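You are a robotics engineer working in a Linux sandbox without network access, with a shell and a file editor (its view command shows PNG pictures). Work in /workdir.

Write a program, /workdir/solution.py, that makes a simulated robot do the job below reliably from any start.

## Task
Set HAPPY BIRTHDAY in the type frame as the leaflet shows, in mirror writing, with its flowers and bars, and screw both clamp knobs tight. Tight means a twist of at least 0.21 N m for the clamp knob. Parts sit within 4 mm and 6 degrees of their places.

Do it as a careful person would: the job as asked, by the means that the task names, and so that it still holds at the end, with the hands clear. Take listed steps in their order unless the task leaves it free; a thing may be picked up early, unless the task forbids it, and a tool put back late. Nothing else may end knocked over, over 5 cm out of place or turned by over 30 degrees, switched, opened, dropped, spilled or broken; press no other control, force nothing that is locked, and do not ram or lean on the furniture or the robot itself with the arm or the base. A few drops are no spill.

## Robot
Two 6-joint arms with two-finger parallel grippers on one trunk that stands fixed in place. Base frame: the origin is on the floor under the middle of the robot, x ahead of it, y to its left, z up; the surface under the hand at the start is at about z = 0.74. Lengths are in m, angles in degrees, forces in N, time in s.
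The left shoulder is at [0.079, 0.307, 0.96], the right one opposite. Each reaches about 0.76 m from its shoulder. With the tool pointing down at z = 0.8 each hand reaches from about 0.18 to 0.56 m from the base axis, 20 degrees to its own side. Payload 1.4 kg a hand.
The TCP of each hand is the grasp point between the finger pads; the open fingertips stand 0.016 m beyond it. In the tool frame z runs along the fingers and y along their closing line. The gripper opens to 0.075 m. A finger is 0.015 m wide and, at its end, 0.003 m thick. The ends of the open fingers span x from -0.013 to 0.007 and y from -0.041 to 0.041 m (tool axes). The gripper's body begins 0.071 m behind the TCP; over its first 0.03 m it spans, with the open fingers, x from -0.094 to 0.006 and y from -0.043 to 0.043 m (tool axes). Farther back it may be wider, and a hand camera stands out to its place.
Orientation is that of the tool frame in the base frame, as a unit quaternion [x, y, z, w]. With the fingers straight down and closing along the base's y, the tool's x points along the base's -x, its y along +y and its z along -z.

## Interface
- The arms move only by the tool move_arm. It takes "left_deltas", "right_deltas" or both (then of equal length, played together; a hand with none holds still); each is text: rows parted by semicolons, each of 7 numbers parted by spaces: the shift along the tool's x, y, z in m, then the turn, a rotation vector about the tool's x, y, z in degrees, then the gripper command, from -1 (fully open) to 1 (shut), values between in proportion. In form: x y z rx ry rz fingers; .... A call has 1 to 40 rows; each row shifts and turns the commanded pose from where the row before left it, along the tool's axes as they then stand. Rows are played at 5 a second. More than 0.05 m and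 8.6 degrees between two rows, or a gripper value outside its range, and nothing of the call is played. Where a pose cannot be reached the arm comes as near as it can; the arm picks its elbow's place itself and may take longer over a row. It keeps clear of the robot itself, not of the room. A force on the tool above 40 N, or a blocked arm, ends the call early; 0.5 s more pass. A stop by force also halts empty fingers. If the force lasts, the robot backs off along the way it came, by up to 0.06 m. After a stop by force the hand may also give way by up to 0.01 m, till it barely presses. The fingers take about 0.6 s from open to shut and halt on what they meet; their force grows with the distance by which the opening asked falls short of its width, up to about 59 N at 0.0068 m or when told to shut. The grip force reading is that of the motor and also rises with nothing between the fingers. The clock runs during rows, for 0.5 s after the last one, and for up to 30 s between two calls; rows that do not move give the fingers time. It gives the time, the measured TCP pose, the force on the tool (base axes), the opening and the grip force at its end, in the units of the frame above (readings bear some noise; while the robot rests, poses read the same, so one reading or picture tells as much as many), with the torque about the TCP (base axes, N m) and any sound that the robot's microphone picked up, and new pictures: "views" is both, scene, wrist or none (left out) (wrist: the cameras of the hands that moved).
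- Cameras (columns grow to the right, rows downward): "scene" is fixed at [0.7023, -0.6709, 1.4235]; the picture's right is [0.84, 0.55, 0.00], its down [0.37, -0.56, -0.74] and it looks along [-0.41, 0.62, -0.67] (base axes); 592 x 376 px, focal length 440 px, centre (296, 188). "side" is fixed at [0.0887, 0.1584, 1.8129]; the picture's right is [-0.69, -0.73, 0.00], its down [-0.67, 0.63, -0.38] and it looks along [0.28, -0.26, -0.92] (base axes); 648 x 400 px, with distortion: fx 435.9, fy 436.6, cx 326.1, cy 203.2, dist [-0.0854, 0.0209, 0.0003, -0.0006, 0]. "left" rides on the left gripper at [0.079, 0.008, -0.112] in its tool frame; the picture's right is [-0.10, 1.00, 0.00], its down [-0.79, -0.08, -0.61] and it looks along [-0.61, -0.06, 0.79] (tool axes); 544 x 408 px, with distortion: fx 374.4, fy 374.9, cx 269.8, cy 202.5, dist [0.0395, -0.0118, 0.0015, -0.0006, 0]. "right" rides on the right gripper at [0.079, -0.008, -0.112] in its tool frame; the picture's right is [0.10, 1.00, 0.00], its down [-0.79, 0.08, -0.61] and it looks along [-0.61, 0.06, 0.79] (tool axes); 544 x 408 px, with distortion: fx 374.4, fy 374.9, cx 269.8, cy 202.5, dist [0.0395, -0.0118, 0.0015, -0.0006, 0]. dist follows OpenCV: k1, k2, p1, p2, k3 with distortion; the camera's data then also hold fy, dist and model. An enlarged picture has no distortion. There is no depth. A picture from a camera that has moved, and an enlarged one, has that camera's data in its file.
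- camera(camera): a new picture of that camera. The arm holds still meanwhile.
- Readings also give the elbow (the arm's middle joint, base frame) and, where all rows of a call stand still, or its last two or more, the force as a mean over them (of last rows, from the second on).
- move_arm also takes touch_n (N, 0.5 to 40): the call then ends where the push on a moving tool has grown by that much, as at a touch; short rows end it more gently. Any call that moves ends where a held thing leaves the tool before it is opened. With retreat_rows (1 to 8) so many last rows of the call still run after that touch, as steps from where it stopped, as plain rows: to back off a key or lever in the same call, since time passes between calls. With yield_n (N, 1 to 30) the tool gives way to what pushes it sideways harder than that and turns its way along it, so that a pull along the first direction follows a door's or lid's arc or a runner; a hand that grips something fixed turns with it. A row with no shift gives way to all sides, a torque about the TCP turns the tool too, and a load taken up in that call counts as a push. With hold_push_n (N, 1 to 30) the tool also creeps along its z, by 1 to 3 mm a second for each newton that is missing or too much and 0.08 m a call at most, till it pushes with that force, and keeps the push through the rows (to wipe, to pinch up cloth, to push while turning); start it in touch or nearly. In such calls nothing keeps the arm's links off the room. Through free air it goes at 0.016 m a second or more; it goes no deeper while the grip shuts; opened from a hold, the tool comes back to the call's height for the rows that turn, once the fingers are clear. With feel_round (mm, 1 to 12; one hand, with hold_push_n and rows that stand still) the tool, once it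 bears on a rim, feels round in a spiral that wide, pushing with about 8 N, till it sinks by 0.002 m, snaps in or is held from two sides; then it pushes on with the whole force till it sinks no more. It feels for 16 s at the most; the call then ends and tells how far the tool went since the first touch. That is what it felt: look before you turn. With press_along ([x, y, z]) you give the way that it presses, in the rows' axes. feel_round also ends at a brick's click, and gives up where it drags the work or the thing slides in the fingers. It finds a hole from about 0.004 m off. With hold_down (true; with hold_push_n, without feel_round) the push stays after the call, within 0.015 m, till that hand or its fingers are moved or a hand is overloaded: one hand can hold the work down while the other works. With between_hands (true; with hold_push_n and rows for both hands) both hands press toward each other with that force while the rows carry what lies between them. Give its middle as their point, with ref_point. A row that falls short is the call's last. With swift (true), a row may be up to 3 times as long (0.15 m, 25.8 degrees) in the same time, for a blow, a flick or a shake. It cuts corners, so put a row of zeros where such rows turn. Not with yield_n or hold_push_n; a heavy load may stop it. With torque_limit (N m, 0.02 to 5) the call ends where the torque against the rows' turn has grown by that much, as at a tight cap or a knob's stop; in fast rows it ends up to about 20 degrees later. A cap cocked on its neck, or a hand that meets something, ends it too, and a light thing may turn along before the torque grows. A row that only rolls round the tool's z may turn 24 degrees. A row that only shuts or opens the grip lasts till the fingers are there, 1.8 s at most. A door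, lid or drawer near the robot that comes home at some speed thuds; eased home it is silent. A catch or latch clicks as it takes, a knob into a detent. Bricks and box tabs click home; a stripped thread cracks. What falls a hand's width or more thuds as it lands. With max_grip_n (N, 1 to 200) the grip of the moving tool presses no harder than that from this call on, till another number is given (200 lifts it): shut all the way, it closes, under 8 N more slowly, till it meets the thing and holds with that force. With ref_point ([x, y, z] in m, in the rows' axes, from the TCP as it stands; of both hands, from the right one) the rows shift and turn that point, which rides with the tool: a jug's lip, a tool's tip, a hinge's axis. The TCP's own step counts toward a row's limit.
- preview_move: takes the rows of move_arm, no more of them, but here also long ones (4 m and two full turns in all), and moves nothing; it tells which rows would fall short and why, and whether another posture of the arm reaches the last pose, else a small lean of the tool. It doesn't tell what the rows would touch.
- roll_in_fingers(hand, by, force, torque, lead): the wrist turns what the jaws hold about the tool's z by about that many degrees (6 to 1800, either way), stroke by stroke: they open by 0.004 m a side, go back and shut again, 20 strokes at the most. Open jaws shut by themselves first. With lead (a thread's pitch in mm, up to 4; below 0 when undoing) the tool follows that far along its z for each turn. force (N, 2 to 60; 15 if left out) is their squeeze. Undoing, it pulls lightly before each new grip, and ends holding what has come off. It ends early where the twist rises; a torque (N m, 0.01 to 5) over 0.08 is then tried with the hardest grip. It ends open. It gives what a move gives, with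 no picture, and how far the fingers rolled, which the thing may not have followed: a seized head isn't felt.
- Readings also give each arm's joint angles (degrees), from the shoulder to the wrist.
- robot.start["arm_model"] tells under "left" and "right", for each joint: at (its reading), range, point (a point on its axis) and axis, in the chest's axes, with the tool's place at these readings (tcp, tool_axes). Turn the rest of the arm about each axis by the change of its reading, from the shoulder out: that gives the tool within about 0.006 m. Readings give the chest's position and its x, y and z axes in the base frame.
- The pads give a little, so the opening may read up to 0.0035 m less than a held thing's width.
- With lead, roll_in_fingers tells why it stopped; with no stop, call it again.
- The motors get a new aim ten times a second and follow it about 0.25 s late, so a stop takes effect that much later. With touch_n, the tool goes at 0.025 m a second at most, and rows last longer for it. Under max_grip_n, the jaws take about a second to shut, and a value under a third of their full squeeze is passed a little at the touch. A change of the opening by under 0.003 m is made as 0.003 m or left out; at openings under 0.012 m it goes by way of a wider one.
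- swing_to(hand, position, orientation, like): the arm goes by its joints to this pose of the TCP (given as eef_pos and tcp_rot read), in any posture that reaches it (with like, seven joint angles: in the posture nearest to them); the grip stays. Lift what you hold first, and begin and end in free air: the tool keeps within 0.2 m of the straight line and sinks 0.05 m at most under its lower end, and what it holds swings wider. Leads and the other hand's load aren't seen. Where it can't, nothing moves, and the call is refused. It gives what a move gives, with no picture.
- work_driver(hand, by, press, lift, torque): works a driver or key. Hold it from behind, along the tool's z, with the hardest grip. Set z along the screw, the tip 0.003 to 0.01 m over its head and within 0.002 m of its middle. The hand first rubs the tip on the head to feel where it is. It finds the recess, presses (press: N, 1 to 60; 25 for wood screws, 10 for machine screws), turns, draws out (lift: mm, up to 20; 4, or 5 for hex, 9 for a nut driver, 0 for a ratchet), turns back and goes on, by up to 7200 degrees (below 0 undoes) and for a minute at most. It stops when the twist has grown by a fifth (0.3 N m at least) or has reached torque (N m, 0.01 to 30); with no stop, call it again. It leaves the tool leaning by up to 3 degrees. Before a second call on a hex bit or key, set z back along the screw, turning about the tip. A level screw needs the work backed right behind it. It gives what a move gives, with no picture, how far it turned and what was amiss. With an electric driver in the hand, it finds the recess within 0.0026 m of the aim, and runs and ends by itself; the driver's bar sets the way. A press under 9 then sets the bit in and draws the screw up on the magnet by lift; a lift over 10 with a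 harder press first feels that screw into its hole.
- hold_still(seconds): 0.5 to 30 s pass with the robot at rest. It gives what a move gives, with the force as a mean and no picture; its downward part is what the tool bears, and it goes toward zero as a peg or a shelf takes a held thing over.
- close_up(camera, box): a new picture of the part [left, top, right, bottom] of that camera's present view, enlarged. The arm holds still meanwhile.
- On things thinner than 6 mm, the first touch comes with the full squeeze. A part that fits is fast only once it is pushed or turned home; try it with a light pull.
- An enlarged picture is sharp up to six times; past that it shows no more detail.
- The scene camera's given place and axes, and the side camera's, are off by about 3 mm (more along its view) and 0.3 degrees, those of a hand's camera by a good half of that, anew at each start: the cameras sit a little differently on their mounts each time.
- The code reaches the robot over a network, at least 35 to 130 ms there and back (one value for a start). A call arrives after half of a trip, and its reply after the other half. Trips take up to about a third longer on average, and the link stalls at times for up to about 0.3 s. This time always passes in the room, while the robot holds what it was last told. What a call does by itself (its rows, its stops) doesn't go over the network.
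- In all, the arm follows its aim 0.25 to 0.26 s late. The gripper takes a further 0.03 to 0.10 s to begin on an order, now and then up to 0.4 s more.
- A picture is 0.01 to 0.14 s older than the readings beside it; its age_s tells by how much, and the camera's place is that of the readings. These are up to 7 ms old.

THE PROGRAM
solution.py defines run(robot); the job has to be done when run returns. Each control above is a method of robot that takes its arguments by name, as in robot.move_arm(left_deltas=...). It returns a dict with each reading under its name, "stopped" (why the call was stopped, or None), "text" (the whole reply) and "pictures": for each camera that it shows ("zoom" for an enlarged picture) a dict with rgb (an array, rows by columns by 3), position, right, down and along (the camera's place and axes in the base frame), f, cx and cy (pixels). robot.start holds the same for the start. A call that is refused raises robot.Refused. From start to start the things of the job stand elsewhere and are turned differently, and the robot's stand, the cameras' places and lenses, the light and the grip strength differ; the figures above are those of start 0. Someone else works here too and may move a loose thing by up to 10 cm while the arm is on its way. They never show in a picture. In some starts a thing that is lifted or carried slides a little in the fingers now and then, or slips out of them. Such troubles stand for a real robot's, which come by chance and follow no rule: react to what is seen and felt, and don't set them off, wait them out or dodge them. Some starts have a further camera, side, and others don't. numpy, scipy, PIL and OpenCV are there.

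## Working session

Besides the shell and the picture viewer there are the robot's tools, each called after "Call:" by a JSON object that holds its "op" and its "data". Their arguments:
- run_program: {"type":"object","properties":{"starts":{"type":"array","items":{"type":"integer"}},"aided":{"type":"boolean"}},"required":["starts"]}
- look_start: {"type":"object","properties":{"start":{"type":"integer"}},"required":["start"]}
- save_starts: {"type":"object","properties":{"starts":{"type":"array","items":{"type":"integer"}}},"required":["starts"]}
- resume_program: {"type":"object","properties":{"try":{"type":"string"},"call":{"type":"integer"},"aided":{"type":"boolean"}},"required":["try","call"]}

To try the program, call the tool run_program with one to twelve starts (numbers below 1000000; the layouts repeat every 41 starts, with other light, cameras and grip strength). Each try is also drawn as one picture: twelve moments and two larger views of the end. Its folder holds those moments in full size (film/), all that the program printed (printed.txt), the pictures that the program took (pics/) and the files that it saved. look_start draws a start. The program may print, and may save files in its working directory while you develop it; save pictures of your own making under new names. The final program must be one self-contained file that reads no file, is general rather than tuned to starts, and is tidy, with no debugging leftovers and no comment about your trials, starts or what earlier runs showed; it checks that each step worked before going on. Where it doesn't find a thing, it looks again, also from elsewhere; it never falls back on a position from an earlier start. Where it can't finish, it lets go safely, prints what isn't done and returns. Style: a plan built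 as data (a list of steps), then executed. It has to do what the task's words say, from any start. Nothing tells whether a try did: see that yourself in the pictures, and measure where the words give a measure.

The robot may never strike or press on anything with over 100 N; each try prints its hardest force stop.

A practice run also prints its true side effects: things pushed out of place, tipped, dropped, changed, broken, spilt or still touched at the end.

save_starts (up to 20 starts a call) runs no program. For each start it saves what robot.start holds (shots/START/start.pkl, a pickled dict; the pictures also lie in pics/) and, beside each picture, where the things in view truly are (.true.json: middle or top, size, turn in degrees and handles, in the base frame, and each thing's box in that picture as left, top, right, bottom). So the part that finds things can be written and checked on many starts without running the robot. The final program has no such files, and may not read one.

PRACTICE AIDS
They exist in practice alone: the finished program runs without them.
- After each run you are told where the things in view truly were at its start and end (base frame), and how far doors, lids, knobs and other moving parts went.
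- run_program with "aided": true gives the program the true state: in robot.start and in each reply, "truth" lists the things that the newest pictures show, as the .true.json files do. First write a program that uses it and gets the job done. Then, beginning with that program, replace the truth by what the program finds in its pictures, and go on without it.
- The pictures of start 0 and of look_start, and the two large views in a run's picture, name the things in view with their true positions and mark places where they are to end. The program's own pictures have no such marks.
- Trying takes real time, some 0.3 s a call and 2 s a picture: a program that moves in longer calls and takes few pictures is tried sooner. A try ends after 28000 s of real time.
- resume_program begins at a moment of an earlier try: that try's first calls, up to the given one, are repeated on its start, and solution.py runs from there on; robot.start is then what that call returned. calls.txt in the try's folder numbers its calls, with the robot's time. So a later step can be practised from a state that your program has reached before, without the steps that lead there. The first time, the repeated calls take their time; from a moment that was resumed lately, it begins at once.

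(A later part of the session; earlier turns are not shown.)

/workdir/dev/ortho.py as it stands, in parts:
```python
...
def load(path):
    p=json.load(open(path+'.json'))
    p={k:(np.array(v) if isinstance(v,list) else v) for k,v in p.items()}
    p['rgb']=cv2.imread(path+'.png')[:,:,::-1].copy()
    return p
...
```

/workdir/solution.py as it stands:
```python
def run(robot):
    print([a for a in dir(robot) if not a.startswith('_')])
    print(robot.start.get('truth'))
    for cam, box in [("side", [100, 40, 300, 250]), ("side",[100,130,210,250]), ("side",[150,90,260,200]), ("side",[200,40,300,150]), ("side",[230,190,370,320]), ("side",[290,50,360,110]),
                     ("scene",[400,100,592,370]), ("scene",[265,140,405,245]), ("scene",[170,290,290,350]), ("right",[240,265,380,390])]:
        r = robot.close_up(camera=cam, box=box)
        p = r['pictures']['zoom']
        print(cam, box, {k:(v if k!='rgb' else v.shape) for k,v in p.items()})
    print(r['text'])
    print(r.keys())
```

View /workdir/tmp/a.png

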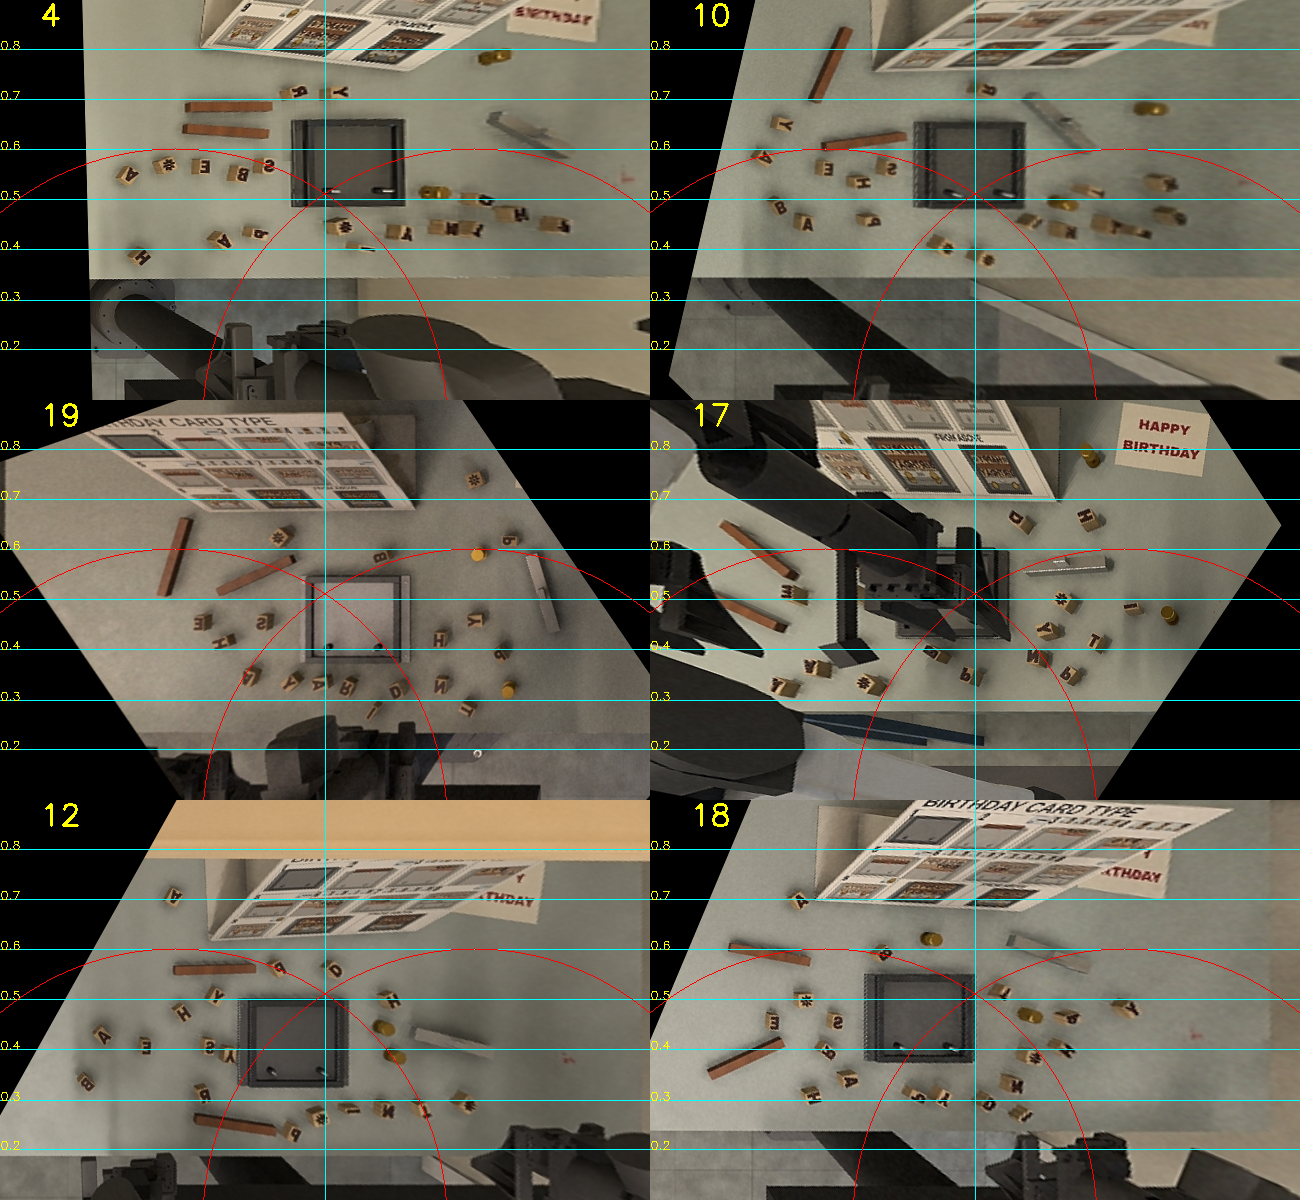

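```bash
cd /workdir; cat > dev/kin.py <<'EOF'
import numpy as np
from scipy.spatial.transform import Rotation as Rot
np.set_printoptions(precision=4,suppress=True,linewidth=200)
SIDE={'left':1,'right':-1}
def rot(v): return Rot.from_rotvec(v).as_matrix()
def rotvec(R): return Rot.from_matrix(R).as_rotvec()
def pose(R,p):
    T=np.eye(4);T[:3,:3]=R;T[:3,3]=p;return T
def inv(T): return pose(T[:3,:3].T,-T[:3,:3].T@T[:3,3])
def zero(hand):
    s=SIDE[hand]
    P=np.array([[.06,.3*s,.96],[.08,.3*s,.96],[.08,.3*s,.96+.264],[.02,.3*s,.96+.509],[.02,.3*s,.96+.583],[.02,.3*s,.96+.583]])
    A=np.array([[0,0,-s],[0,1,0],[0,1,0],[0,1,0],[-s,0,0],[0,1,0]],float)
    T=pose(np.array([[1,0,0],[0,0,s],[0,-s,0]],float).T,[.064,.1337*s,.96+.583])
    return P,A,T
LO=np.radians([-148,-88,2,-88,2,-118]);HI=np.radians([173,118,175,88,178,118])
def fk(hand,q,frames=False):
    P,A,T=zero(hand);M=np.eye(4);F=[]
    for p,a,t in zip(P,A,q):
        r=rot(a*t);M=M@pose(r,p-r@p);F.append((M[:3,:3]@p+M[:3,3],M[:3,:3]@a,M))
    return (M@T,F) if frames else M@T
def ik(hand,T):
    s=SIDE[hand];x,z=T[:3,0],T[:3,2]
    W=T[:3,3]-.044*x-.1663*z-[.06,.3*s,.96]
    az=np.arctan2(W[1],W[0]);e=np.array([np.cos(az),np.sin(az),0]);n=np.array([-e[1],e[0],0])
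    pitch=np.arctan2(z@e,z[2])%(2*np.pi)
    q6=np.arccos(np.clip(-s*(z@n),-1,1))
    r=W@e-.02-.074*np.sin(pitch);h=W[2]-.074*np.cos(pitch)
    l1,l2,b=.264,np.hypot(.245,.06),np.arctan2(.06,.245)
    c=(r*r+h*h-l1*l1-l2*l2)/(2*l1*l2)
    el=np.arccos(np.clip(c,-1,1))
    q2=np.arctan2(r,h)-np.arctan2(l2*np.sin(el),l1+l2*np.cos(el))
    q4=el+b;q5=pitch-q2-q4
    a=np.cos(pitch)*e-np.sin(pitch)*np.array([0,0,1])
    q7=-s*np.arctan2(np.cross(a,x)@z,a@x)
    return np.array([-s*az,q2,q4,q5,q6,q7]),l1+l2-np.hypot(r,h)
def tool(p,yaw=0,lean=0,toward=0):
    """yaw about vertical from nominal; lean: fingers swung toward azimuth 'toward' (deg)"""
    R=rot([0,0,np.radians(yaw)])@np.diag([-1.,1,-1])
    t=np.radians(toward)
    return pose(rot(np.radians(lean)*np.array([np.sin(t),-np.cos(t),0]))@R,p)
def read(r,hand): return pose(Rot.from_quat(r[hand+'_tcp_rot']).as_matrix(),r[hand+'_eef_pos'])
def joints(r,hand): return np.radians(np.array(r[hand+'_joint angles'])[[0,1,3,4,5,6]])
def campose(p): return pose(np.array([p['right'],p['down'],p['along']]).T,p['position'])
def diff(A,B): return np.r_[(B[:3,3]-A[:3,3])*1000,np.degrees(rotvec(B[:3,:3]@A[:3,:3].T))]
def rows(A,B,grip,step=.03,turn=6,n=None):
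    d=B[:3,3]-A[:3,3];w=rotvec(A[:3,:3].T@B[:3,:3])
    n=n or max(1,int(np.ceil(max(np.linalg.norm(d)/step,np.degrees(np.linalg.norm(w))/turn))))
    out=[];R=A[:3,:3]
    for i in range(n):
        out.append([*(R.T@d/n),*np.degrees(w/n),grip]);R=R@rot(w/n)
    return out
def text(rs): return ';'.join(' '.join('%.6f'%v for v in r) for r in rs)
if __name__=='__main__':
    import pickle
    for i in range(4):
        s=pickle.load(open(f'shots/{i}/start.pkl','rb'))
        for h in SIDE:
            q=joints(s,h);print(diff(fk(h,q),read(s,h)),np.degrees(ik(h,fk(h,q))[0]-q), (inv(read(s,h))@campose(s['pictures'][h]))[:3].ravel())
    for h in SIDE:
        q=np.radians([10,40,60,30,60,50]);print(np.degrees(ik(h,fk(h,q))[0]))
EOF
python3 dev/kin.py
cat > dev/e1.py <<'EOF'
import os, time, pickle
def run(robot):
    print(os.getcwd(), os.path.exists('/workdir/dev/kin.py'), os.cpu_count())
    C={h:read(robot.start,h) for h in SIDE}
    log=[]
    def go(h,T,grip=-1,**kw):
        rs=rows(C[h],T,grip);t=time.time()
        r=robot.move_arm(**{h+'_deltas':text(rs)},**kw);C[h]=T
        print(h,len(rs),'err',diff(T,read(r,h)),'F',r[h+'_contact_force'],'dq',np.degrees(joints(r,h)-ik(h,T)[0]).round(1),r['stopped'],r['clock'],round(time.time()-t,2))
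        return r
    go('left',tool([.3,.45,.96]))
    h='right'
    r=go(h,tool([.36,-.02,.9],0),views='wrist');print(r['text'])
    for i in range(3): r=go(h,C[h])
    for d in [.001]*6+[-.001]*8:
        T=C[h].copy();T[0,3]+=d;go(h,T)
    for d in [.001]*6+[-.001]*8:
        T=C[h].copy();T[1,3]+=d;go(h,T)
    for d in [.001]*6+[-.001]*8:
        T=C[h].copy();T[2,3]+=d;go(h,T)
    r=robot.hold_still(seconds=3);print(diff(C[h],read(r,h)));print(r['text'])
    r=go(h,tool([.42,-.02,.86],90),views='both')
    r=go(h,tool([.42,-.02,.86],-60),views='both')
    r=go(h,tool([.42,-.1,.95],0,20),views='both')
    for box in ([130,0,410,210],):
        robot.close_up(camera='right',box=box)
    print(robot.preview_move(right_deltas='-0.4 0 0 0 0 0 -1')['text'])
EOF
cat dev/kin.py | sed '/^if __name__/,$d' > solution.py; cat dev/e1.py >> solution.py
```

```text
[ 0.1429 -0.2049  0.2629  0.0062 -0.0908 -0.0388] [-0.  0.  0. -0.  0. -0.] [-0.0953 -0.7868 -0.6097  0.0788  0.9955 -0.0752 -0.0586  0.0082  0.0003 -0.6126  0.7904 -0.1124]
[-0.0184 -0.2468  0.2285 -0.0498  0.0683 -0.0272] [ 0.  0.  0. -0.  0.  0.] [ 0.0984 -0.7855 -0.6111  0.0789  0.9952  0.0768  0.0615 -0.0081 -0.0014 -0.6141  0.7891 -0.1123]
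[-0.1912 -0.0794  0.0859  0.0491  0.0633 -0.0436] [-0.  0.  0. -0.  0. -0.] [-0.095  -0.7872 -0.6093  0.0792  0.9954 -0.0745 -0.0592  0.0083  0.0012 -0.6122  0.7907 -0.1119]
[ 0.025  -0.157   0.0641 -0.0319 -0.0972 -0.0402] [-0. -0.  0. -0.  0. -0.] [ 0.0994 -0.7875 -0.6083  0.0786  0.995   0.0784  0.061  -0.0082 -0.0003 -0.6114  0.7914 -0.1127]
[ 0.4021 -0.2046  0.0173 -0.0387 -0.0656  0.0446] [-0. -0.  0. -0.  0. -0.] [-0.099  -0.7873 -0.6086  0.0792  0.9951 -0.0783 -0.0605  0.0081 -0.     -0.6116  0.7912 -0.1126]
[-0.1532 -0.3146 -0.3408 -0.1017  0.0255  0.0021] [ 0. -0.  0. -0.  0.  0.] [ 0.0971 -0.7874 -0.6088  0.0788  0.9954  0.0762  0.0602 -0.0075 -0.001  -0.6118  0.7911 -0.1128]
[ 0.3579 -0.1103  0.1942 -0.0755  0.0073  0.0414] [ 0.  0.  0. -0.  0.  0.] [-0.0984 -0.7863 -0.61    0.0788  0.9952 -0.0779 -0.06    0.0072 -0.0003 -0.613   0.7901 -0.1123]
[-0.5347  0.0851 -0.1534 -0.0343  0.0559  0.041 ] [-0. -0.  0.  0.  0. -0.] [ 0.0963 -0.7862 -0.6105  0.0791  0.9954  0.0767  0.0583 -0.0081  0.001  -0.6133  0.7898 -0.1129]
[10. 40. 60. 30. 60. 50.]
[10. 40. 60. 30. 60. 50.]
```

Call:
{"op": "run_program", "data": {"starts": [0]}}

```text
start 0: the program ran to its end; ended at 54 s after 53 calls; force stops 0; side effects: none; picture: runs/004_start0/film.png
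truly, at the start (base frame, m): flower type block middle [0.366, -0.27, 0.752], turned 138.0 degrees; letter h type block middle [0.481, -0.194, 0.752], turned 160.0 degrees; letter a type block middle [0.508, 0.114, 0.752], turned -83.0 degrees; letter p type block middle [0.243, -0.402, 0.752], turned -32.0 degrees; letter p type block middle [0.561, -0.317, 0.752], turned -135.0 degrees; letter y type block middle [0.298, 0.448, 0.752], turned 130.0 degrees; flower type block middle [0.3, -0.166, 0.752], turned 49.0 degrees; letter b type block middle [0.348, 0.222, 0.752], turned -44.0 degrees; letter i type block middle [0.492, -0.008, 0.752], turned -1.0 degrees; letter r type block middle [0.232, -0.007, 0.752], turned 32.0 degrees; letter t type block middle [0.173, -0.117, 0.752], turned -76.0 degrees; letter h type block middle [0.372, 0.129, 0.752], turned 95.0 degrees; letter d type block middle [0.291, -0.255, 0.752], turned -22.0 degrees; letter a type block middle [0.42, 0.377, 0.752], turned -107.0 degrees; letter y type block middle [0.525, -0.133, 0.752], turned 178.0 degrees; spacing bar middle [0.222, 0.146, 0.747], turned -128.0 degrees
truly, at the end (base frame, m): flower type block middle [0.366, -0.27, 0.752], turned 138.0 degrees; letter h type block middle [0.481, -0.194, 0.752], turned 160.0 degrees; letter a type block middle [0.508, 0.114, 0.752], turned -83.0 degrees; letter p type block middle [0.243, -0.402, 0.752], turned -32.0 degrees; letter p type block middle [0.561, -0.317, 0.752], turned -135.0 degrees; letter y type block middle [0.298, 0.448, 0.752], turned 130.0 degrees; flower type block middle [0.3, -0.166, 0.752], turned 49.0 degrees; letter b type block middle [0.348, 0.222, 0.752], turned -44.0 degrees; letter i type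 block middle [0.492, -0.008, 0.752], turned -1.0 degrees; letter r type block middle [0.232, -0.007, 0.752], turned 32.0 degrees; letter t type block middle [0.173, -0.117, 0.752], turned -76.0 degrees; letter h type block middle [0.372, 0.129, 0.752], turned 95.0 degrees; letter d type block middle [0.291, -0.255, 0.752], turned -22.0 degrees; letter a type block middle [0.42, 0.377, 0.752], turned -107.0 degrees; letter y type block middle [0.525, -0.133, 0.752], turned 178.0 degrees; spacing bar middle [0.222, 0.146, 0.747], turned -128.0 degrees
0, -0.8] dq [ 0.2  0.7  0.4 -0.6 -0.4 -0. ] None 32.2 0.47
right 1 err [-2.1     1.8    -5.6    -0.1146  0.6875  0.3438] F [2.4, 0.4, 0.0] dq [ 0.2  0.7  0.2 -0.4 -0.4 -0. ] None 33.0 0.49
right 1 err [-1.9     1.9    -4.6     0.      0.573   0.3438] F [1.4, 1.4, 0.3] dq [ 0.2  0.6  0.  -0.3 -0.4 -0. ] None 33.8 0.89
right 1 err [-1.8     2.     -3.7     0.      0.573   0.3438] F [1.7, 1.0, -0.2] dq [ 0.2  0.6 -0.1 -0.  -0.4 -0. ] None 34.6 0.51
right 1 err [-1.8     2.     -2.7     0.      0.573   0.3438] F [2.5, 2.4, 0.1] dq [ 0.2  0.6 -0.3  0.2 -0.4 -0. ] None 35.4 0.47
right 1 err [-2.3     1.8    -3.4    -0.1146  0.6875  0.3438] F [3.2, 2.2, 1.0] dq [ 0.2  0.6 -0.2  0.2 -0.4 -0. ] None 36.2 0.5
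right 1 err [-2.      2.     -2.6    -0.1146  0.573   0.3438] F [2.8, 2.7, 0.7] dq [ 0.2  0.6 -0.3  0.2 -0.4 -0. ] None 37.0 0.48
right 1 err [-1.6     2.2    -1.9     0.      0.4584  0.3438] F [3.7, 2.8, 0.4] dq [ 0.2  0.5 -0.4  0.3 -0.4 -0. ] None 37.7 0.5
right 1 err [-2.      1.7    -2.3     0.      0.573   0.3438] F [3.1, 3.0, 0.3] dq [ 0.2  0.5 -0.2  0.1 -0.4 -0. ] None 38.5 0.52
[-2.      1.8    -2.4     0.      0.573   0.3438]
clock: 42.1
left_eef_pos: [0.2967, 0.4498, 0.9606]
left_tcp_rot: [-0.004, 1.0, 0.004, -0.003]
left_contact_force: [-1.9, -1.1, -0.5]
left_mean force: [-1.69, -1.28, -0.67]
left_ft_torque: [0.02, -0.02, 0.03]
left_grip_width: 0.075
left_grip_force: 0.1
left_joint angles: [-27.9, 10.3, 0.0, 97.8, 71.9, 90.5, -27.4]
left_elbow: [0.1189, 0.331, 1.2202]
right_eef_pos: [0.356, -0.0202, 0.8956]
right_tcp_rot: [-0.003, 1.0, 0.0, -0.005]
right_contact_force: [2.6, 2.2, 0.2]
right_mean force: [2.59, 2.34, 0.79]
right_ft_torque: [-0.02, 0.1, 0.01]
right_grip_width: 0.075
right_grip_force: 0.1
right_joint angles: [39.3, 40.5, 0.0, 69.1, 70.9, 89.6, 39.1]
right_elbow: [0.2079, -0.179, 1.161]
chest position: [0.0, 0.0, 0.9599]
chest axes: [[1.0, 0.0, 0.0], [0.0, 1.0, 0.0], [0.0, 0.0, 1.0]]
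right 15 err [-0.5    -0.7    12.3     0.8913 -0.5672 -2.2688] F [-1.7, -1.3, 1.1] dq [-0.3 -1.4 -0.3  0.7 -0.3  2. ] None 45.7 2.76
right 25 err [-6.      0.3    -9.2    -0.8165  1.7948  2.3581] F [4.5, 3.6, 0.0] dq [ 0.4  1.7 -0.8  0.9 -0.2 -2. ] None 51.3 3.75
right 11 err [-2.6     3.7    -5.5     0.4445  1.3578 -1.2013] F [2.7, 2.2, 1.2] dq [ 0.3  1.1 -0.6  0.8 -0.5  1.8] None 54.1 2.44
right hand would fall short: row 1 (row 1: joint 4 at its end (1 is at the shoulder); short by 0.295 m and 0.0 degrees; no clear posture reaches the last pose from here)
```

```bash
cd /workdir; head -75 runs/004_start0/printed.txt | cut -c1-150; ls runs/004_start0/pics
```

```text
/workdir/runs/004_start0 True 2
left 2 err [-5.4    -2.8    -0.4     0.3438  0.6875  1.0313] F [-2.9, -1.1, -0.8] dq [ 0.2 -0.8  1.3  0.1  0.6  1.2] None 1.0 0.64
right 7 err [ 2.5     0.2     4.8     1.375  -0.4583  1.2604] F [-4.0, -2.1, -1.6] dq [-0.3 -0.9  0.2 -0.6 -0.8 -1.6] None 3.0 1.6
clock: 3.0
left_eef_pos: [0.295, 0.4479, 0.9595]
left_tcp_rot: [-0.004, 1.0, 0.004, -0.005]
left_contact_force: [-2.6, -2.1, -0.6]
left_ft_torque: [0.02, 0.03, 0.06]
left_grip_width: 0.075
left_grip_force: 0.0
left_joint angles: [-27.7, 10.1, 0.0, 98.4, 72.0, 90.6, -27.3]
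left_elbow: [0.1189, 0.331, 1.2202]
right_eef_pos: [0.3625, -0.0198, 0.9048]
right_tcp_rot: [-0.011, 1.0, 0.012, 0.004]
right_contact_force: [-4.0, -2.1, -1.6]
right_ft_torque: [0.0, 0.01, 0.03]
right_grip_width: 0.075
right_grip_force: 0.0
right_joint angles: [38.8, 39.8, 0.0, 67.8, 71.1, 89.2, 37.5]
right_elbow: [0.2071, -0.182, 1.1629]
right joints allow a turn about the tool's z of: [80.0, -160.0]
chest position: [0.0, 0.0, 0.9599]
chest axes: [[1.0, 0.0, 0.0], [0.0, 1.0, 0.0], [0.0, 0.0, 1.0]]
right 1 err [ 1.6     0.3     7.1     1.0313 -0.5729  0.6875] F [-4.2, -2.8, -1.2] dq [-0.2 -0.8 -0.3  0.1 -0.4 -0.9] None 3.8 0.51
right 1 err [ 1.6     0.3     7.1     1.0313 -0.5729  0.6875] F [-3.2, -2.9, 0.1] dq [-0.2 -0.8 -0.3  0.1 -0.4 -0.9] None 4.6 0.48
right 1 err [ 1.6     0.4     7.1     1.0313 -0.5729  0.6875] F [-4.1, -1.8, -0.8] dq [-0.2 -0.8 -0.3  0.1 -0.4 -0.9] None 5.3 0.48
right 1 err [ 0.7     0.4     7.1     1.0313 -0.5729  0.6875] F [-4.0, -3.2, -0.4] dq [-0.2 -1.   0.  -0.1 -0.4 -0.9] None 6.1 0.58
right 1 err [-0.1     0.      5.9     0.9167 -0.4583  0.6875] F [-4.4, -4.6, -0.3] dq [-0.1 -1.1  0.4 -0.2 -0.4 -0.8] None 6.9 0.49
right 1 err [ 0.2     0.8     6.      1.0313 -0.5729  0.6875] F [-4.9, -3.7, -1.2] dq [-0.  -1.1  0.4 -0.2 -0.4 -0.7] None 7.7 0.48
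right 1 err [-0.8     0.7     5.9     0.9167 -0.4583  0.6875] F [-3.8, -3.3, -1.9] dq [ 0.1 -1.2  0.7 -0.4 -0.4 -0.6] None 8.5 0.47
right 1 err [-0.5     0.7     5.7     0.9167 -0.4584  0.5729] F [-4.1, -3.7, -0.5] dq [ 0.1 -1.1  0.6 -0.4 -0.4 -0.5] None 9.3 0.48
right 1 err [-1.7     0.6     5.7     0.9167 -0.4584  0.5729] F [-5.0, -3.8, -0.8] dq [ 0.1 -1.4  0.9 -0.5 -0.4 -0.5] None 10.1 0.45
right 1 err [-0.6     1.      5.6     0.9167 -0.4584  0.5729] F [-2.6, -2.2, 0.4] dq [ 0.1 -1.1  0.6 -0.4 -0.4 -0.5] None 10.8 0.47
right 1 err [ 0.4     1.      5.6     0.9167 -0.4584  0.5729] F [-2.9, -2.1, -0.7] dq [-0.  -0.9  0.1 -0.3 -0.4 -0.6] None 11.6 0.6
right 1 err [ 0.9     1.8     5.6     0.9167 -0.4583  0.6875] F [-2.0, -1.8, 1.2] dq [-0.  -0.7 -0.2 -0.1 -0.4 -0.7] None 12.5 0.54
right 1 err [ 1.7     2.2     5.6     1.0313 -0.5729  0.6875] F [0.2, -0.7, 0.8] dq [ 0.  -0.5 -0.6 -0.  -0.4 -0.7] None 13.3 0.46
right 1 err [ 2.6     2.3     5.5     0.9167 -0.5729  0.6875] F [1.8, 0.7, 1.3] dq [-0.1 -0.3 -0.9  0.1 -0.4 -0.8] None 14.1 0.47
right 1 err [ 3.      1.9     5.3     0.9167 -0.4583  0.6875] F [1.4, -0.1, 1.4] dq [-0.1 -0.1 -1.1  0.3 -0.4 -0.8] None 14.9 0.46
right 1 err [1.6    0.4    2.5    0.4584 0.1146 0.5729] F [1.9, 1.1, 1.1] dq [-0.2  0.1 -0.8  0.4 -0.4 -0.7] None 15.7 0.46
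right 1 err [ 1.2    -0.9     0.2     0.2292  0.4584  0.4584] F [2.0, 1.4, 1.2] dq [-0.3  0.3 -0.5  0.4 -0.4 -0.8] None 16.4 0.46
right 1 err [ 0.5    -1.4     0.      0.2292  0.4584  0.4584] F [0.3, 0.3, 0.3] dq [-0.3  0.2 -0.2  0.3 -0.4 -0.8] None 17.2 0.63
right 1 err [-0.1    -1.6     0.1     0.2292  0.4584  0.4584] F [0.6, 0.2, 0.0] dq [-0.3 -0.   0.1  0.1 -0.4 -0.8] None 18.0 0.47
right 1 err [-0.7    -2.2     0.      0.2292  0.4584  0.4584] F [-0.8, -0.2, -1.2] dq [-0.2 -0.2  0.4  0.  -0.4 -0.8] None 18.8 0.47
right 1 err [-1.2    -2.7     0.      0.2292  0.4584  0.4584] F [-2.5, -2.6, -0.2] dq [-0.3 -0.4  0.6 -0.1 -0.4 -0.8] None 19.6 0.49
right 1 err [-0.6    -2.5     0.8     0.3438  0.3438  0.4584] F [-2.7, -3.4, -1.5] dq [-0.3 -0.5  0.7 -0.1 -0.4 -0.8] None 20.4 0.48
right 1 err [-1.3    -2.7     0.6     0.3438  0.3438  0.4584] F [-3.6, -3.5, -1.1] dq [-0.3 -0.7  0.9 -0.3 -0.4 -0.8] None 21.2 0.45
right 1 err [-1.3    -1.6     0.7     0.3438  0.3438  0.4584] F [-2.7, -2.2, -0.8] dq [-0.2 -0.5  0.6 -0.2 -0.4 -0.7] None 22.0 0.47
right 1 err [-1.1    -0.6     0.7     0.3438  0.2292  0.4584] F [-0.6, -1.1, 0.3] dq [-0.1 -0.4  0.3 -0.1 -0.4 -0.6] None 22.8 0.59
right 1 err [-0.9     0.2     0.8     0.3438  0.2292  0.4584] F [0.3, -0.3, 0.3] dq [-0.  -0.2  0.1  0.  -0.4 -0.5] None 23.6 0.46
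right 1 err [-0.4     0.7     0.9     0.3438  0.2292  0.3438] F [-0.5, 0.2, 0.3] dq [-0.  -0.  -0.2  0.1 -0.4 -0.4] None 24.4 0.45
right 1 err [-0.2     1.5     1.      0.3438  0.2292  0.3438] F [2.1, 0.8, 0.9] dq [-0.   0.2 -0.4  0.3 -0.4 -0.3] None 25.1 0.44
right 1 err [-0.2     2.4     0.9     0.3438  0.2292  0.3438] F [1.8, 1.3, 0.6] dq [ 0.1  0.3 -0.7  0.4 -0.4 -0.2] None 25.9 0.44
right 1 err [-0.5     2.5     0.      0.2292  0.4584  0.3438] F [2.6, 2.1, 0.9] dq [ 0.2  0.5 -0.8  0.5 -0.4 -0.1] None 26.7 0.46
right 1 err [-0.9     2.7    -0.6     0.1146  0.573   0.3438] F [1.9, 2.8, 1.2] dq [ 0.2  0.7 -0.9  0.6 -0.4 -0. ] None 27.5 0.44
right 1 err [-1.3     2.2    -2.1     0.      0.573   0.3438] F [2.2, 3.0, 0.6] dq [ 0.2  0.7 -0.5  0.4 -0.4 -0.1] None 28.3 0.57
right 1 err [-1.8     1.9    -2.9     0.      0.573   0.3438] F [1.5, 2.0, 0.4] dq [ 0.2  0.7 -0.3  0.2 -0.4 -0. ] None 29.1 0.46
right 1 err [-2.1     1.9    -3.8    -0.1146  0.6875  0.3438] F [0.4, 1.4, -1.6] dq [ 0.2  0.7 -0.1  0.1 -0.4 -0. ] None 29.9 0.44
right 1 err [-2.1     1.8    -4.8    -0.1146  0.6875  0.3438] F [0.6, 1.2, 0.0] dq [ 0.2  0.6  0.  -0.2 -0.4 -0. ] None 30.6 0.45
right 1 err [-2.2     1.8    -5.7    -0.1146  0.6875  0.3438] F [0.5, 1.2, -0.9] dq [ 0.2  0.7  0.2 -0.4 -0.4 -0. ] None 31.4 0.47
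right 1 err [-2.1     1.8    -6.6    -0.1146  0.6875  0.3438] F [0.2, 1.0, -0.8] dq [ 0.2  0.7  0.4 -0.6 -0.4 -0. ] None 32.2 0.47
right 1 err [-2.1     1.8    -5.6    -0.1146  0.6875  0.3438] F [2.4, 0.4, 0.0] dq [ 0.2  0.7  0.2 -0.4 -0.4 -0. ] None 33.0 0.49
right 1 err [-1.9     1.9    -4.6     0.      0.573   0.3438] F [1.4, 1.4, 0.3] dq [ 0.2  0.6  0.  -0.3 -0.4 -0. ] None 33.8 0.89
right 1 err [-1.8     2.     -3.7     0.      0.573   0.3438] F [1.7, 1.0, -0.2] dq [ 0.2  0.6 -0.1 -0.  -0.4 -0. ] None 34.6 0.51
right 1 err [-1.8     2.     -2.7     0.      0.573   0.3438] F [2.5, 2.4, 0.1] dq [ 0.2  0.6 -0.3  0.2 -0.4 -0. ] None 35.4 0.47
right 1 err [-2.3     1.8    -3.4    -0.1146  0.6875  0.3438] F [3.2, 2.2, 1.0] dq [ 0.2  0.6 -0.2  0.2 -0.4 -0. ] None 36.2 0.5
right 1 err [-2.      2.     -2.6    -0.1146  0.573   0.3438] F [2.8, 2.7, 0.7] dq [ 0.2  0.6 -0.3  0.2 -0.4 -0. ] None 37.0 0.48
right 1 err [-1.6     2.2    -1.9     0.      0.4584  0.3438] F [3.7, 2.8, 0.4] dq [ 0.2  0.5 -0.4  0.3 -0.4 -0. ] None 37.7 0.5
right 1 err [-2.      1.7    -2.3     0.      0.573   0.3438] F [3.1, 3.0, 0.3] dq [ 0.2  0.5 -0.2  0.1 -0.4 -0. ] None 38.5 0.52
[-2.      1.8    -2.4     0.      0.573   0.3438]
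clock: 42.1
left_eef_pos: [0.2967, 0.4498, 0.9606]
left_tcp_rot: [-0.004, 1.0, 0.004, -0.003]
left_contact_force: [-1.9, -1.1, -0.5]
left_mean force: [-1.69, -1.28, -0.67]
left_ft_torque: [0.02, -0.02, 0.03]
000_left.json
000_left.png
000_right.json
000_right.png
000_scene.json
000_scene.png
000_side.json
000_side.png
002_right.json
002_right.png
056_right.json
056_right.png
056_scene.json
056_scene.png
057_right.json
057_right.png
057_scene.json
057_scene.png
058_right.json
058_right.png
058_scene.json
058_scene.png
059_zoom.json
059_zoom.png
```

```bash
cd /workdir; cat > dev/mont.py <<'EOF'
import sys, cv2, numpy as np, os
def mont(files,out,cols=3,scale=1):
    ims=[cv2.imread(f) if isinstance(f,str) else f[:,:,::-1].copy() for f in files]
    for f,im in zip(files,ims):
        if isinstance(f,str): cv2.putText(im,os.path.basename(f)[:-4],(5,15),0,.5,(0,255,255),1)
    H=max(i.shape[0] for i in ims);W=max(i.shape[1] for i in ims)
    ims=[cv2.copyMakeBorder(i,0,H-i.shape[0],0,W-i.shape[1],0) for i in ims]
    cols=min(cols,len(ims))
    while len(ims)%cols: ims.append(np.zeros_like(ims[0]))
    m=np.vstack([np.hstack(ims[j:j+cols]) for j in range(0,len(ims),cols)])
    if scale!=1: m=cv2.resize(m,None,fx=scale,fy=scale,interpolation=cv2.INTER_AREA if scale<1 else cv2.INTER_CUBIC)
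    cv2.imwrite(out,m)
if __name__=='__main__':
    mont(sys.argv[3:],'/workdir/tmp/a.png',int(sys.argv[1]),float(sys.argv[2]))
EOF
cd runs/004_start0/pics; python3 /workdir/dev/mont.py 3 1 002_right.png 056_right.png 056_scene.png 057_right.png 057_scene.png 058_right.png
```

```text
(no output)
```

View /workdir/tmp/a.png

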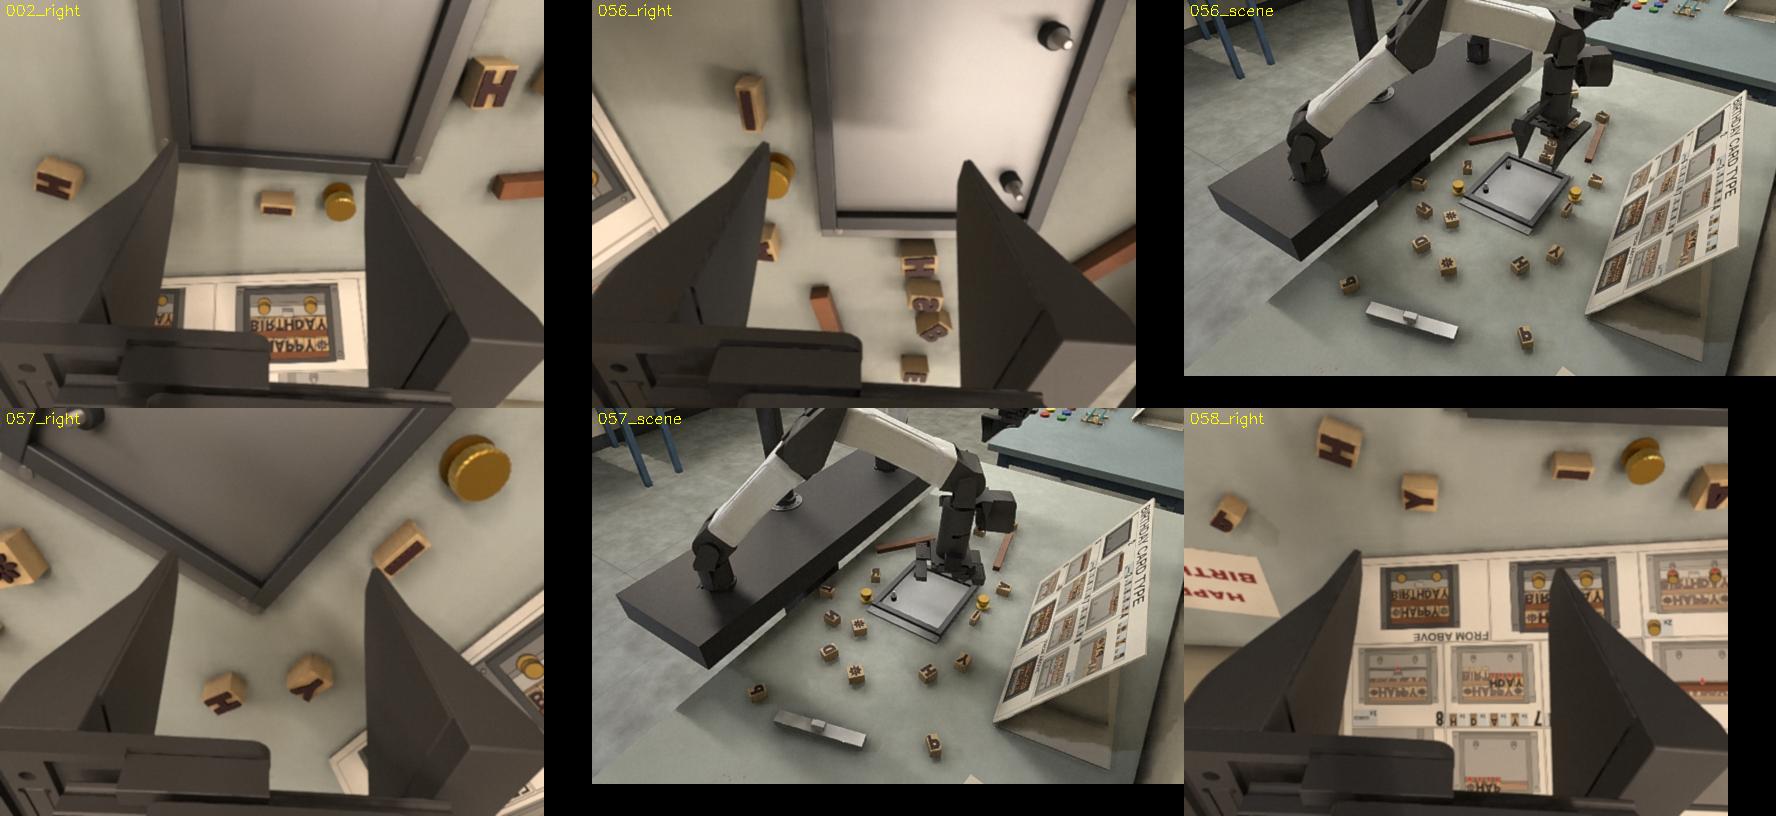

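```bash
cd /workdir; cat > dev/e2.py <<'EOF'
import os, time, pickle
def run(robot):
    C={h:read(robot.start,h) for h in SIDE}
    log=[]
    def go(h,T,grip=-1,tag=None,**kw):
        rs=rows(C[h],T,grip,.04,7.5);t=time.time()
        r=robot.move_arm(**{h+'_deltas':text(rs)},**kw);C[h]=T
        log.append(dict(h=h,cmd=T,r=r,tag=tag))
        if r['stopped']: print(r['stopped'])
        return r
    def zoom(c,box,tag):
        r=robot.close_up(camera=c,box=[int(b) for b in box]);log.append(dict(h=c,r=r,tag=tag))
    def proj(p,X):
        c=np.array([p['right'],p['down'],p['along']])@(np.array(X)-p['position']);return np.array([p['cx'],p['cy']])+p['f']*c[:2]/c[2]
    go('left',tool([.25,.5,.96]))
    go('right',tool([.25,-.5,.96]))
    for c in ('scene','side'):
        p=robot.start['pictures'][c]
        for X,w in (([.37,-.02,.75],70),([.37,.25,.75],90),([.37,-.28,.75],90)):
            u,v=proj(p,X);zoom(c,[max(u-w,0),max(v-w*.63,0),u+w,min(v+w*.63,p['rgb'].shape[0])],'table')
    rng=np.random.default_rng(0)
    for h,s in (('right',-1),('left',1)):
        n=0
        while n<28:
            yaw=rng.uniform(-150,150);lean=rng.uniform(0,30);tow=rng.uniform(-180,180);z=rng.uniform(.82,.95)
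            T=tool([0,0,z],yaw,lean,tow)
            cam=T[:3,:3]@[.079,0,-.112]+[0,0,z];d=T[:3,:3]@[-.45,0,.89]
            if d[2]>-.5 or cam[2]<.9: continue
            hit=cam+d*(.75-cam[2])/d[2]
            T[:2,3]=np.array([.37,-.02])+rng.uniform(-.05,.05,2)-hit[:2]
            q,m=ik(h,T)
            if m<.003 or (q<LO+.05).any() or (q>HI-.05).any() or T[0,3]<.27 or T[0,3]>.47: continue
            q0=ik(h,C[h])[0]
            k=int(np.abs(q-q0).max()/.09)+2
            path=[fk(h,q0+(q-q0)*(i+1)/k) for i in range(k)]
            if min(P[2,3] for P in path)<.81: continue
            rs=[];A=C[h]
            for P in path: rs+=rows(A,P,-1,.045,8);A=P
            if len(rs)>38: continue
            r=robot.move_arm(**{h+'_deltas':text(rs+[[0]*6+[-1]]*2)},views='wrist');C[h]=T
            log.append(dict(h=h,cmd=T,r=r,tag='cal',prev=q0));n+=1
            print(h,len(rs),diff(T,read(r,h)),r['stopped'])
        q0=ik(h,C[h])[0];q=ik(h,tool([.33,.1*s,.95]))[0];k=int(np.abs(q-q0).max()/.11)+2
        rs=[];A=C[h]
        for i in range(k):
            P=fk(h,q0+(q-q0)*(i+1)/k);rs+=rows(A,P,-1,.045,8);A=P
        robot.move_arm(**{h+'_deltas':text(rs)});C[h]=A
        if h=='right':
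            for y in (-.1,.03,.15):
                go(h,tool([.40,y,1.02],0,42),views='wrist',tag='leaf')
                zoom(h,[170,0,400,172],'leaf');zoom(h,[170,150,400,322],'leaf')
            go(h,tool([.33,-.2,.95]))
            p=robot.start['pictures']['scene']
            for yaw,g in ((33,-1),(33,1),(-57,1),(-57,-1)):
                go(h,tool([.45,-.35,1.05],yaw),g);go(h,C[h],g);go(h,C[h],g)
                u,v=proj(p,[.45,-.35,1.1]);zoom('scene',[max(u-160,0),max(v-100,0),u+160,v+100],'grip')
        go(h,tool([.25,.5*s,.96]))
    pickle.dump(log,open('log.pkl','wb'))
EOF
cat dev/kin.py | sed '/^if __name__/,$d' > solution.py; cat dev/e2.py >> solution.py
```

```text
(no output)
```

Call:
{"op": "run_program", "data": {"starts": [0]}}

```text
start 0: the program ran to its end; ended at 276 s after 94 calls; force stops 0; side effects: none; picture: runs/005_start0/film.png
truly, at the start (base frame, m): flower type block middle [0.366, -0.27, 0.752], turned 138.0 degrees; letter h type block middle [0.481, -0.194, 0.752], turned 160.0 degrees; letter a type block middle [0.508, 0.114, 0.752], turned -83.0 degrees; letter p type block middle [0.243, -0.402, 0.752], turned -32.0 degrees; letter p type block middle [0.561, -0.317, 0.752], turned -135.0 degrees; letter y type block middle [0.298, 0.448, 0.752], turned 130.0 degrees; flower type block middle [0.3, -0.166, 0.752], turned 49.0 degrees; letter b type block middle [0.348, 0.222, 0.752], turned -44.0 degrees; letter i type block middle [0.492, -0.008, 0.752], turned -1.0 degrees; letter r type block middle [0.232, -0.007, 0.752], turned 32.0 degrees; letter t type block middle [0.173, -0.117, 0.752], turned -76.0 degrees; letter h type block middle [0.372, 0.129, 0.752], turned 95.0 degrees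; letter d type block middle [0.291, -0.255, 0.752], turned -22.0 degrees; letter a type block middle [0.42, 0.377, 0.752], turned -107.0 degrees; letter y type block middle [0.525, -0.133, 0.752], turned 178.0 degrees; spacing bar middle [0.222, 0.146, 0.747], turned -128.0 degrees
truly, at the end (base frame, m): flower type block middle [0.366, -0.27, 0.752], turned 138.0 degrees; letter h type block middle [0.481, -0.194, 0.752], turned 160.0 degrees; letter a type block middle [0.508, 0.114, 0.752], turned -83.0 degrees; letter p type block middle [0.243, -0.402, 0.752], turned -32.0 degrees; letter p type block middle [0.561, -0.317, 0.752], turned -135.0 degrees; letter y type block middle [0.298, 0.448, 0.752], turned 130.0 degrees; flower type block middle [0.3, -0.166, 0.752], turned 49.0 degrees; letter b type block middle [0.348, 0.222, 0.752], turned -44.0 degrees; letter i type block middle [0.492, -0.008, 0.752], turned -1.0 degrees; letter r type block middle [0.232, -0.007, 0.752], turned 32.0 degrees; letter t type block middle [0.173, -0.117, 0.752], turned -76.0 degrees; letter h type block middle [0.372, 0.129, 0.752], turned 95.0 degrees; letter d type block middle [0.291, -0.255, 0.752], turned -22.0 degrees; letter a type block middle [0.42, 0.377, 0.752], turned -107.0 degrees; letter y type block middle [0.525, -0.133, 0.752], turned 178.0 degrees; spacing bar middle [0.222, 0.146, 0.747], turned -128.0 degrees
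71  1.0336] None
right 19 [-2.2622 -1.4383 -6.4417 -0.0708  1.5673 -0.8027] None
right 13 [-0.5624 -1.3807  1.9027 -0.1363 -1.0882  0.8187] None
right 25 [-2.027  -0.8284 -4.1398 -0.2834  1.2461  0.8754] None
right 35 [-3.007  -0.4996  3.2961 -0.0363 -0.7458 -0.4455] None
right 24 [ 0.8421  1.2327 10.0137  1.4627 -0.5459  0.5068] None
right 12 [-3.1805 -0.2389 -6.0566 -0.8089  0.989  -0.4675] None
right 10 [-0.4137  0.9107  3.8762  1.1364 -0.1762  0.3708] None
right 14 [-3.5407 -1.6989 -7.7217 -0.8184  1.2693 -0.9848] None
right 13 [-2.3    -1.5387 -2.8831 -1.3535  0.4791  0.9781] None
right 6 [ 0.618   3.1015 -5.0995  0.8791  0.6176 -0.7629] None
right 13 [-1.4713  0.0286  5.228   0.2011 -1.1189  1.0858] None
left 17 [-3.2806 -1.1546  3.0032 -0.9246 -0.3936  0.6445] None
left 28 [ 3.6173  0.5313  6.3898 -1.116  -0.4186  0.1149] None
left 7 [  3.125   -0.1789 -10.5423   0.7307  -0.2195  -0.7203] None
left 10 [ 0.8382  4.7235 -9.7673  1.6248  1.3495  1.1296] None
left 9 [ 3.1697 -3.7353 -6.6954 -0.4314  0.5993  0.9822] None
left 14 [ 4.0739  2.6739  5.7526 -0.3598 -0.8613 -0.1052] None
left 6 [-4.0571 -2.5874 -7.0689  0.613   1.192   0.4232] None
left 7 [-0.3821  1.7796 -6.2363  0.563   1.3466  0.7432] None
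left 21 [-0.771  -0.565   5.0144 -0.305  -1.1089  0.5875] None
left 9 [ 0.5665  1.7512 -6.3794  0.7268  1.3347  0.0069] None
left 13 [ 2.4775  1.6411  5.2908 -1.1993 -0.245  -0.0155] None
left 12 [  0.941    6.9977 -11.245    1.638    0.6303   1.1939] None
left 15 [-1.151   1.2915 -7.0678  1.5786  0.4045 -0.7652] None
left 14 [ 1.4157 -0.0154  5.5298 -1.4544 -0.2515  1.2999] None
left 5 [  0.4524  -0.5084 -11.1182   0.3452   1.3863  -0.1153] None
left 20 [-1.1508  0.295  -5.5407  1.5375  0.4938 -0.6752] None
left 13 [ 0.9005  1.751   4.5793 -1.0812 -0.0247  1.1239] None
left 4 [ 1.2332  1.7748  5.0106 -0.1869 -1.0132 -0.7905] None
left 13 [-1.2679  2.0104 -6.9381  1.5291  0.5618 -0.4124] None
left 25 [ 0.7924  2.4008  3.6585 -1.0526 -0.1667  1.0468] None
left 35 [ 3.7967  0.1539 13.7526 -0.988  -0.3464 -0.3621] None
left 38 [-1.3389  1.1325 -3.4698  1.1752  0.7042  0.7362] None
left 4 [-0.1048  1.6381  2.4519  0.2865 -1.2424 -0.7453] None
left 29 [ 1.7617  2.2803  5.4723 -0.8296 -0.2259 -0.1798] None
left 16 [-1.1668 -0.3817  2.6638  0.1887 -0.7077  0.6114] None
left 17 [ -0.5192   1.4907 -11.7009   1.3468   0.1093  -0.8774] None
left 14 [-0.4431  4.3735 -8.2941  0.7921  1.3679  0.9583] None
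left 11 [-2.5331  4.969  -8.4792  1.3061  0.3119 -0.4613] None
```

```bash
cd /workdir; python3 -c "
import pickle,sys
sys.path.insert(0,'dev')
from mont import mont
L=pickle.load(open('runs/005_start0/log.pkl','rb'))
g=lambda tag:[e['r']['pictures']['zoom']['rgb'] for e in L if e['tag']==tag and 'zoom' in e['r']['pictures']]
mont([i[::-1,::-1] for i in g('leaf')],'tmp/a.png',3)
mont(g('grip'),'tmp/b.png',2)
"
```

```text
(no output)
```

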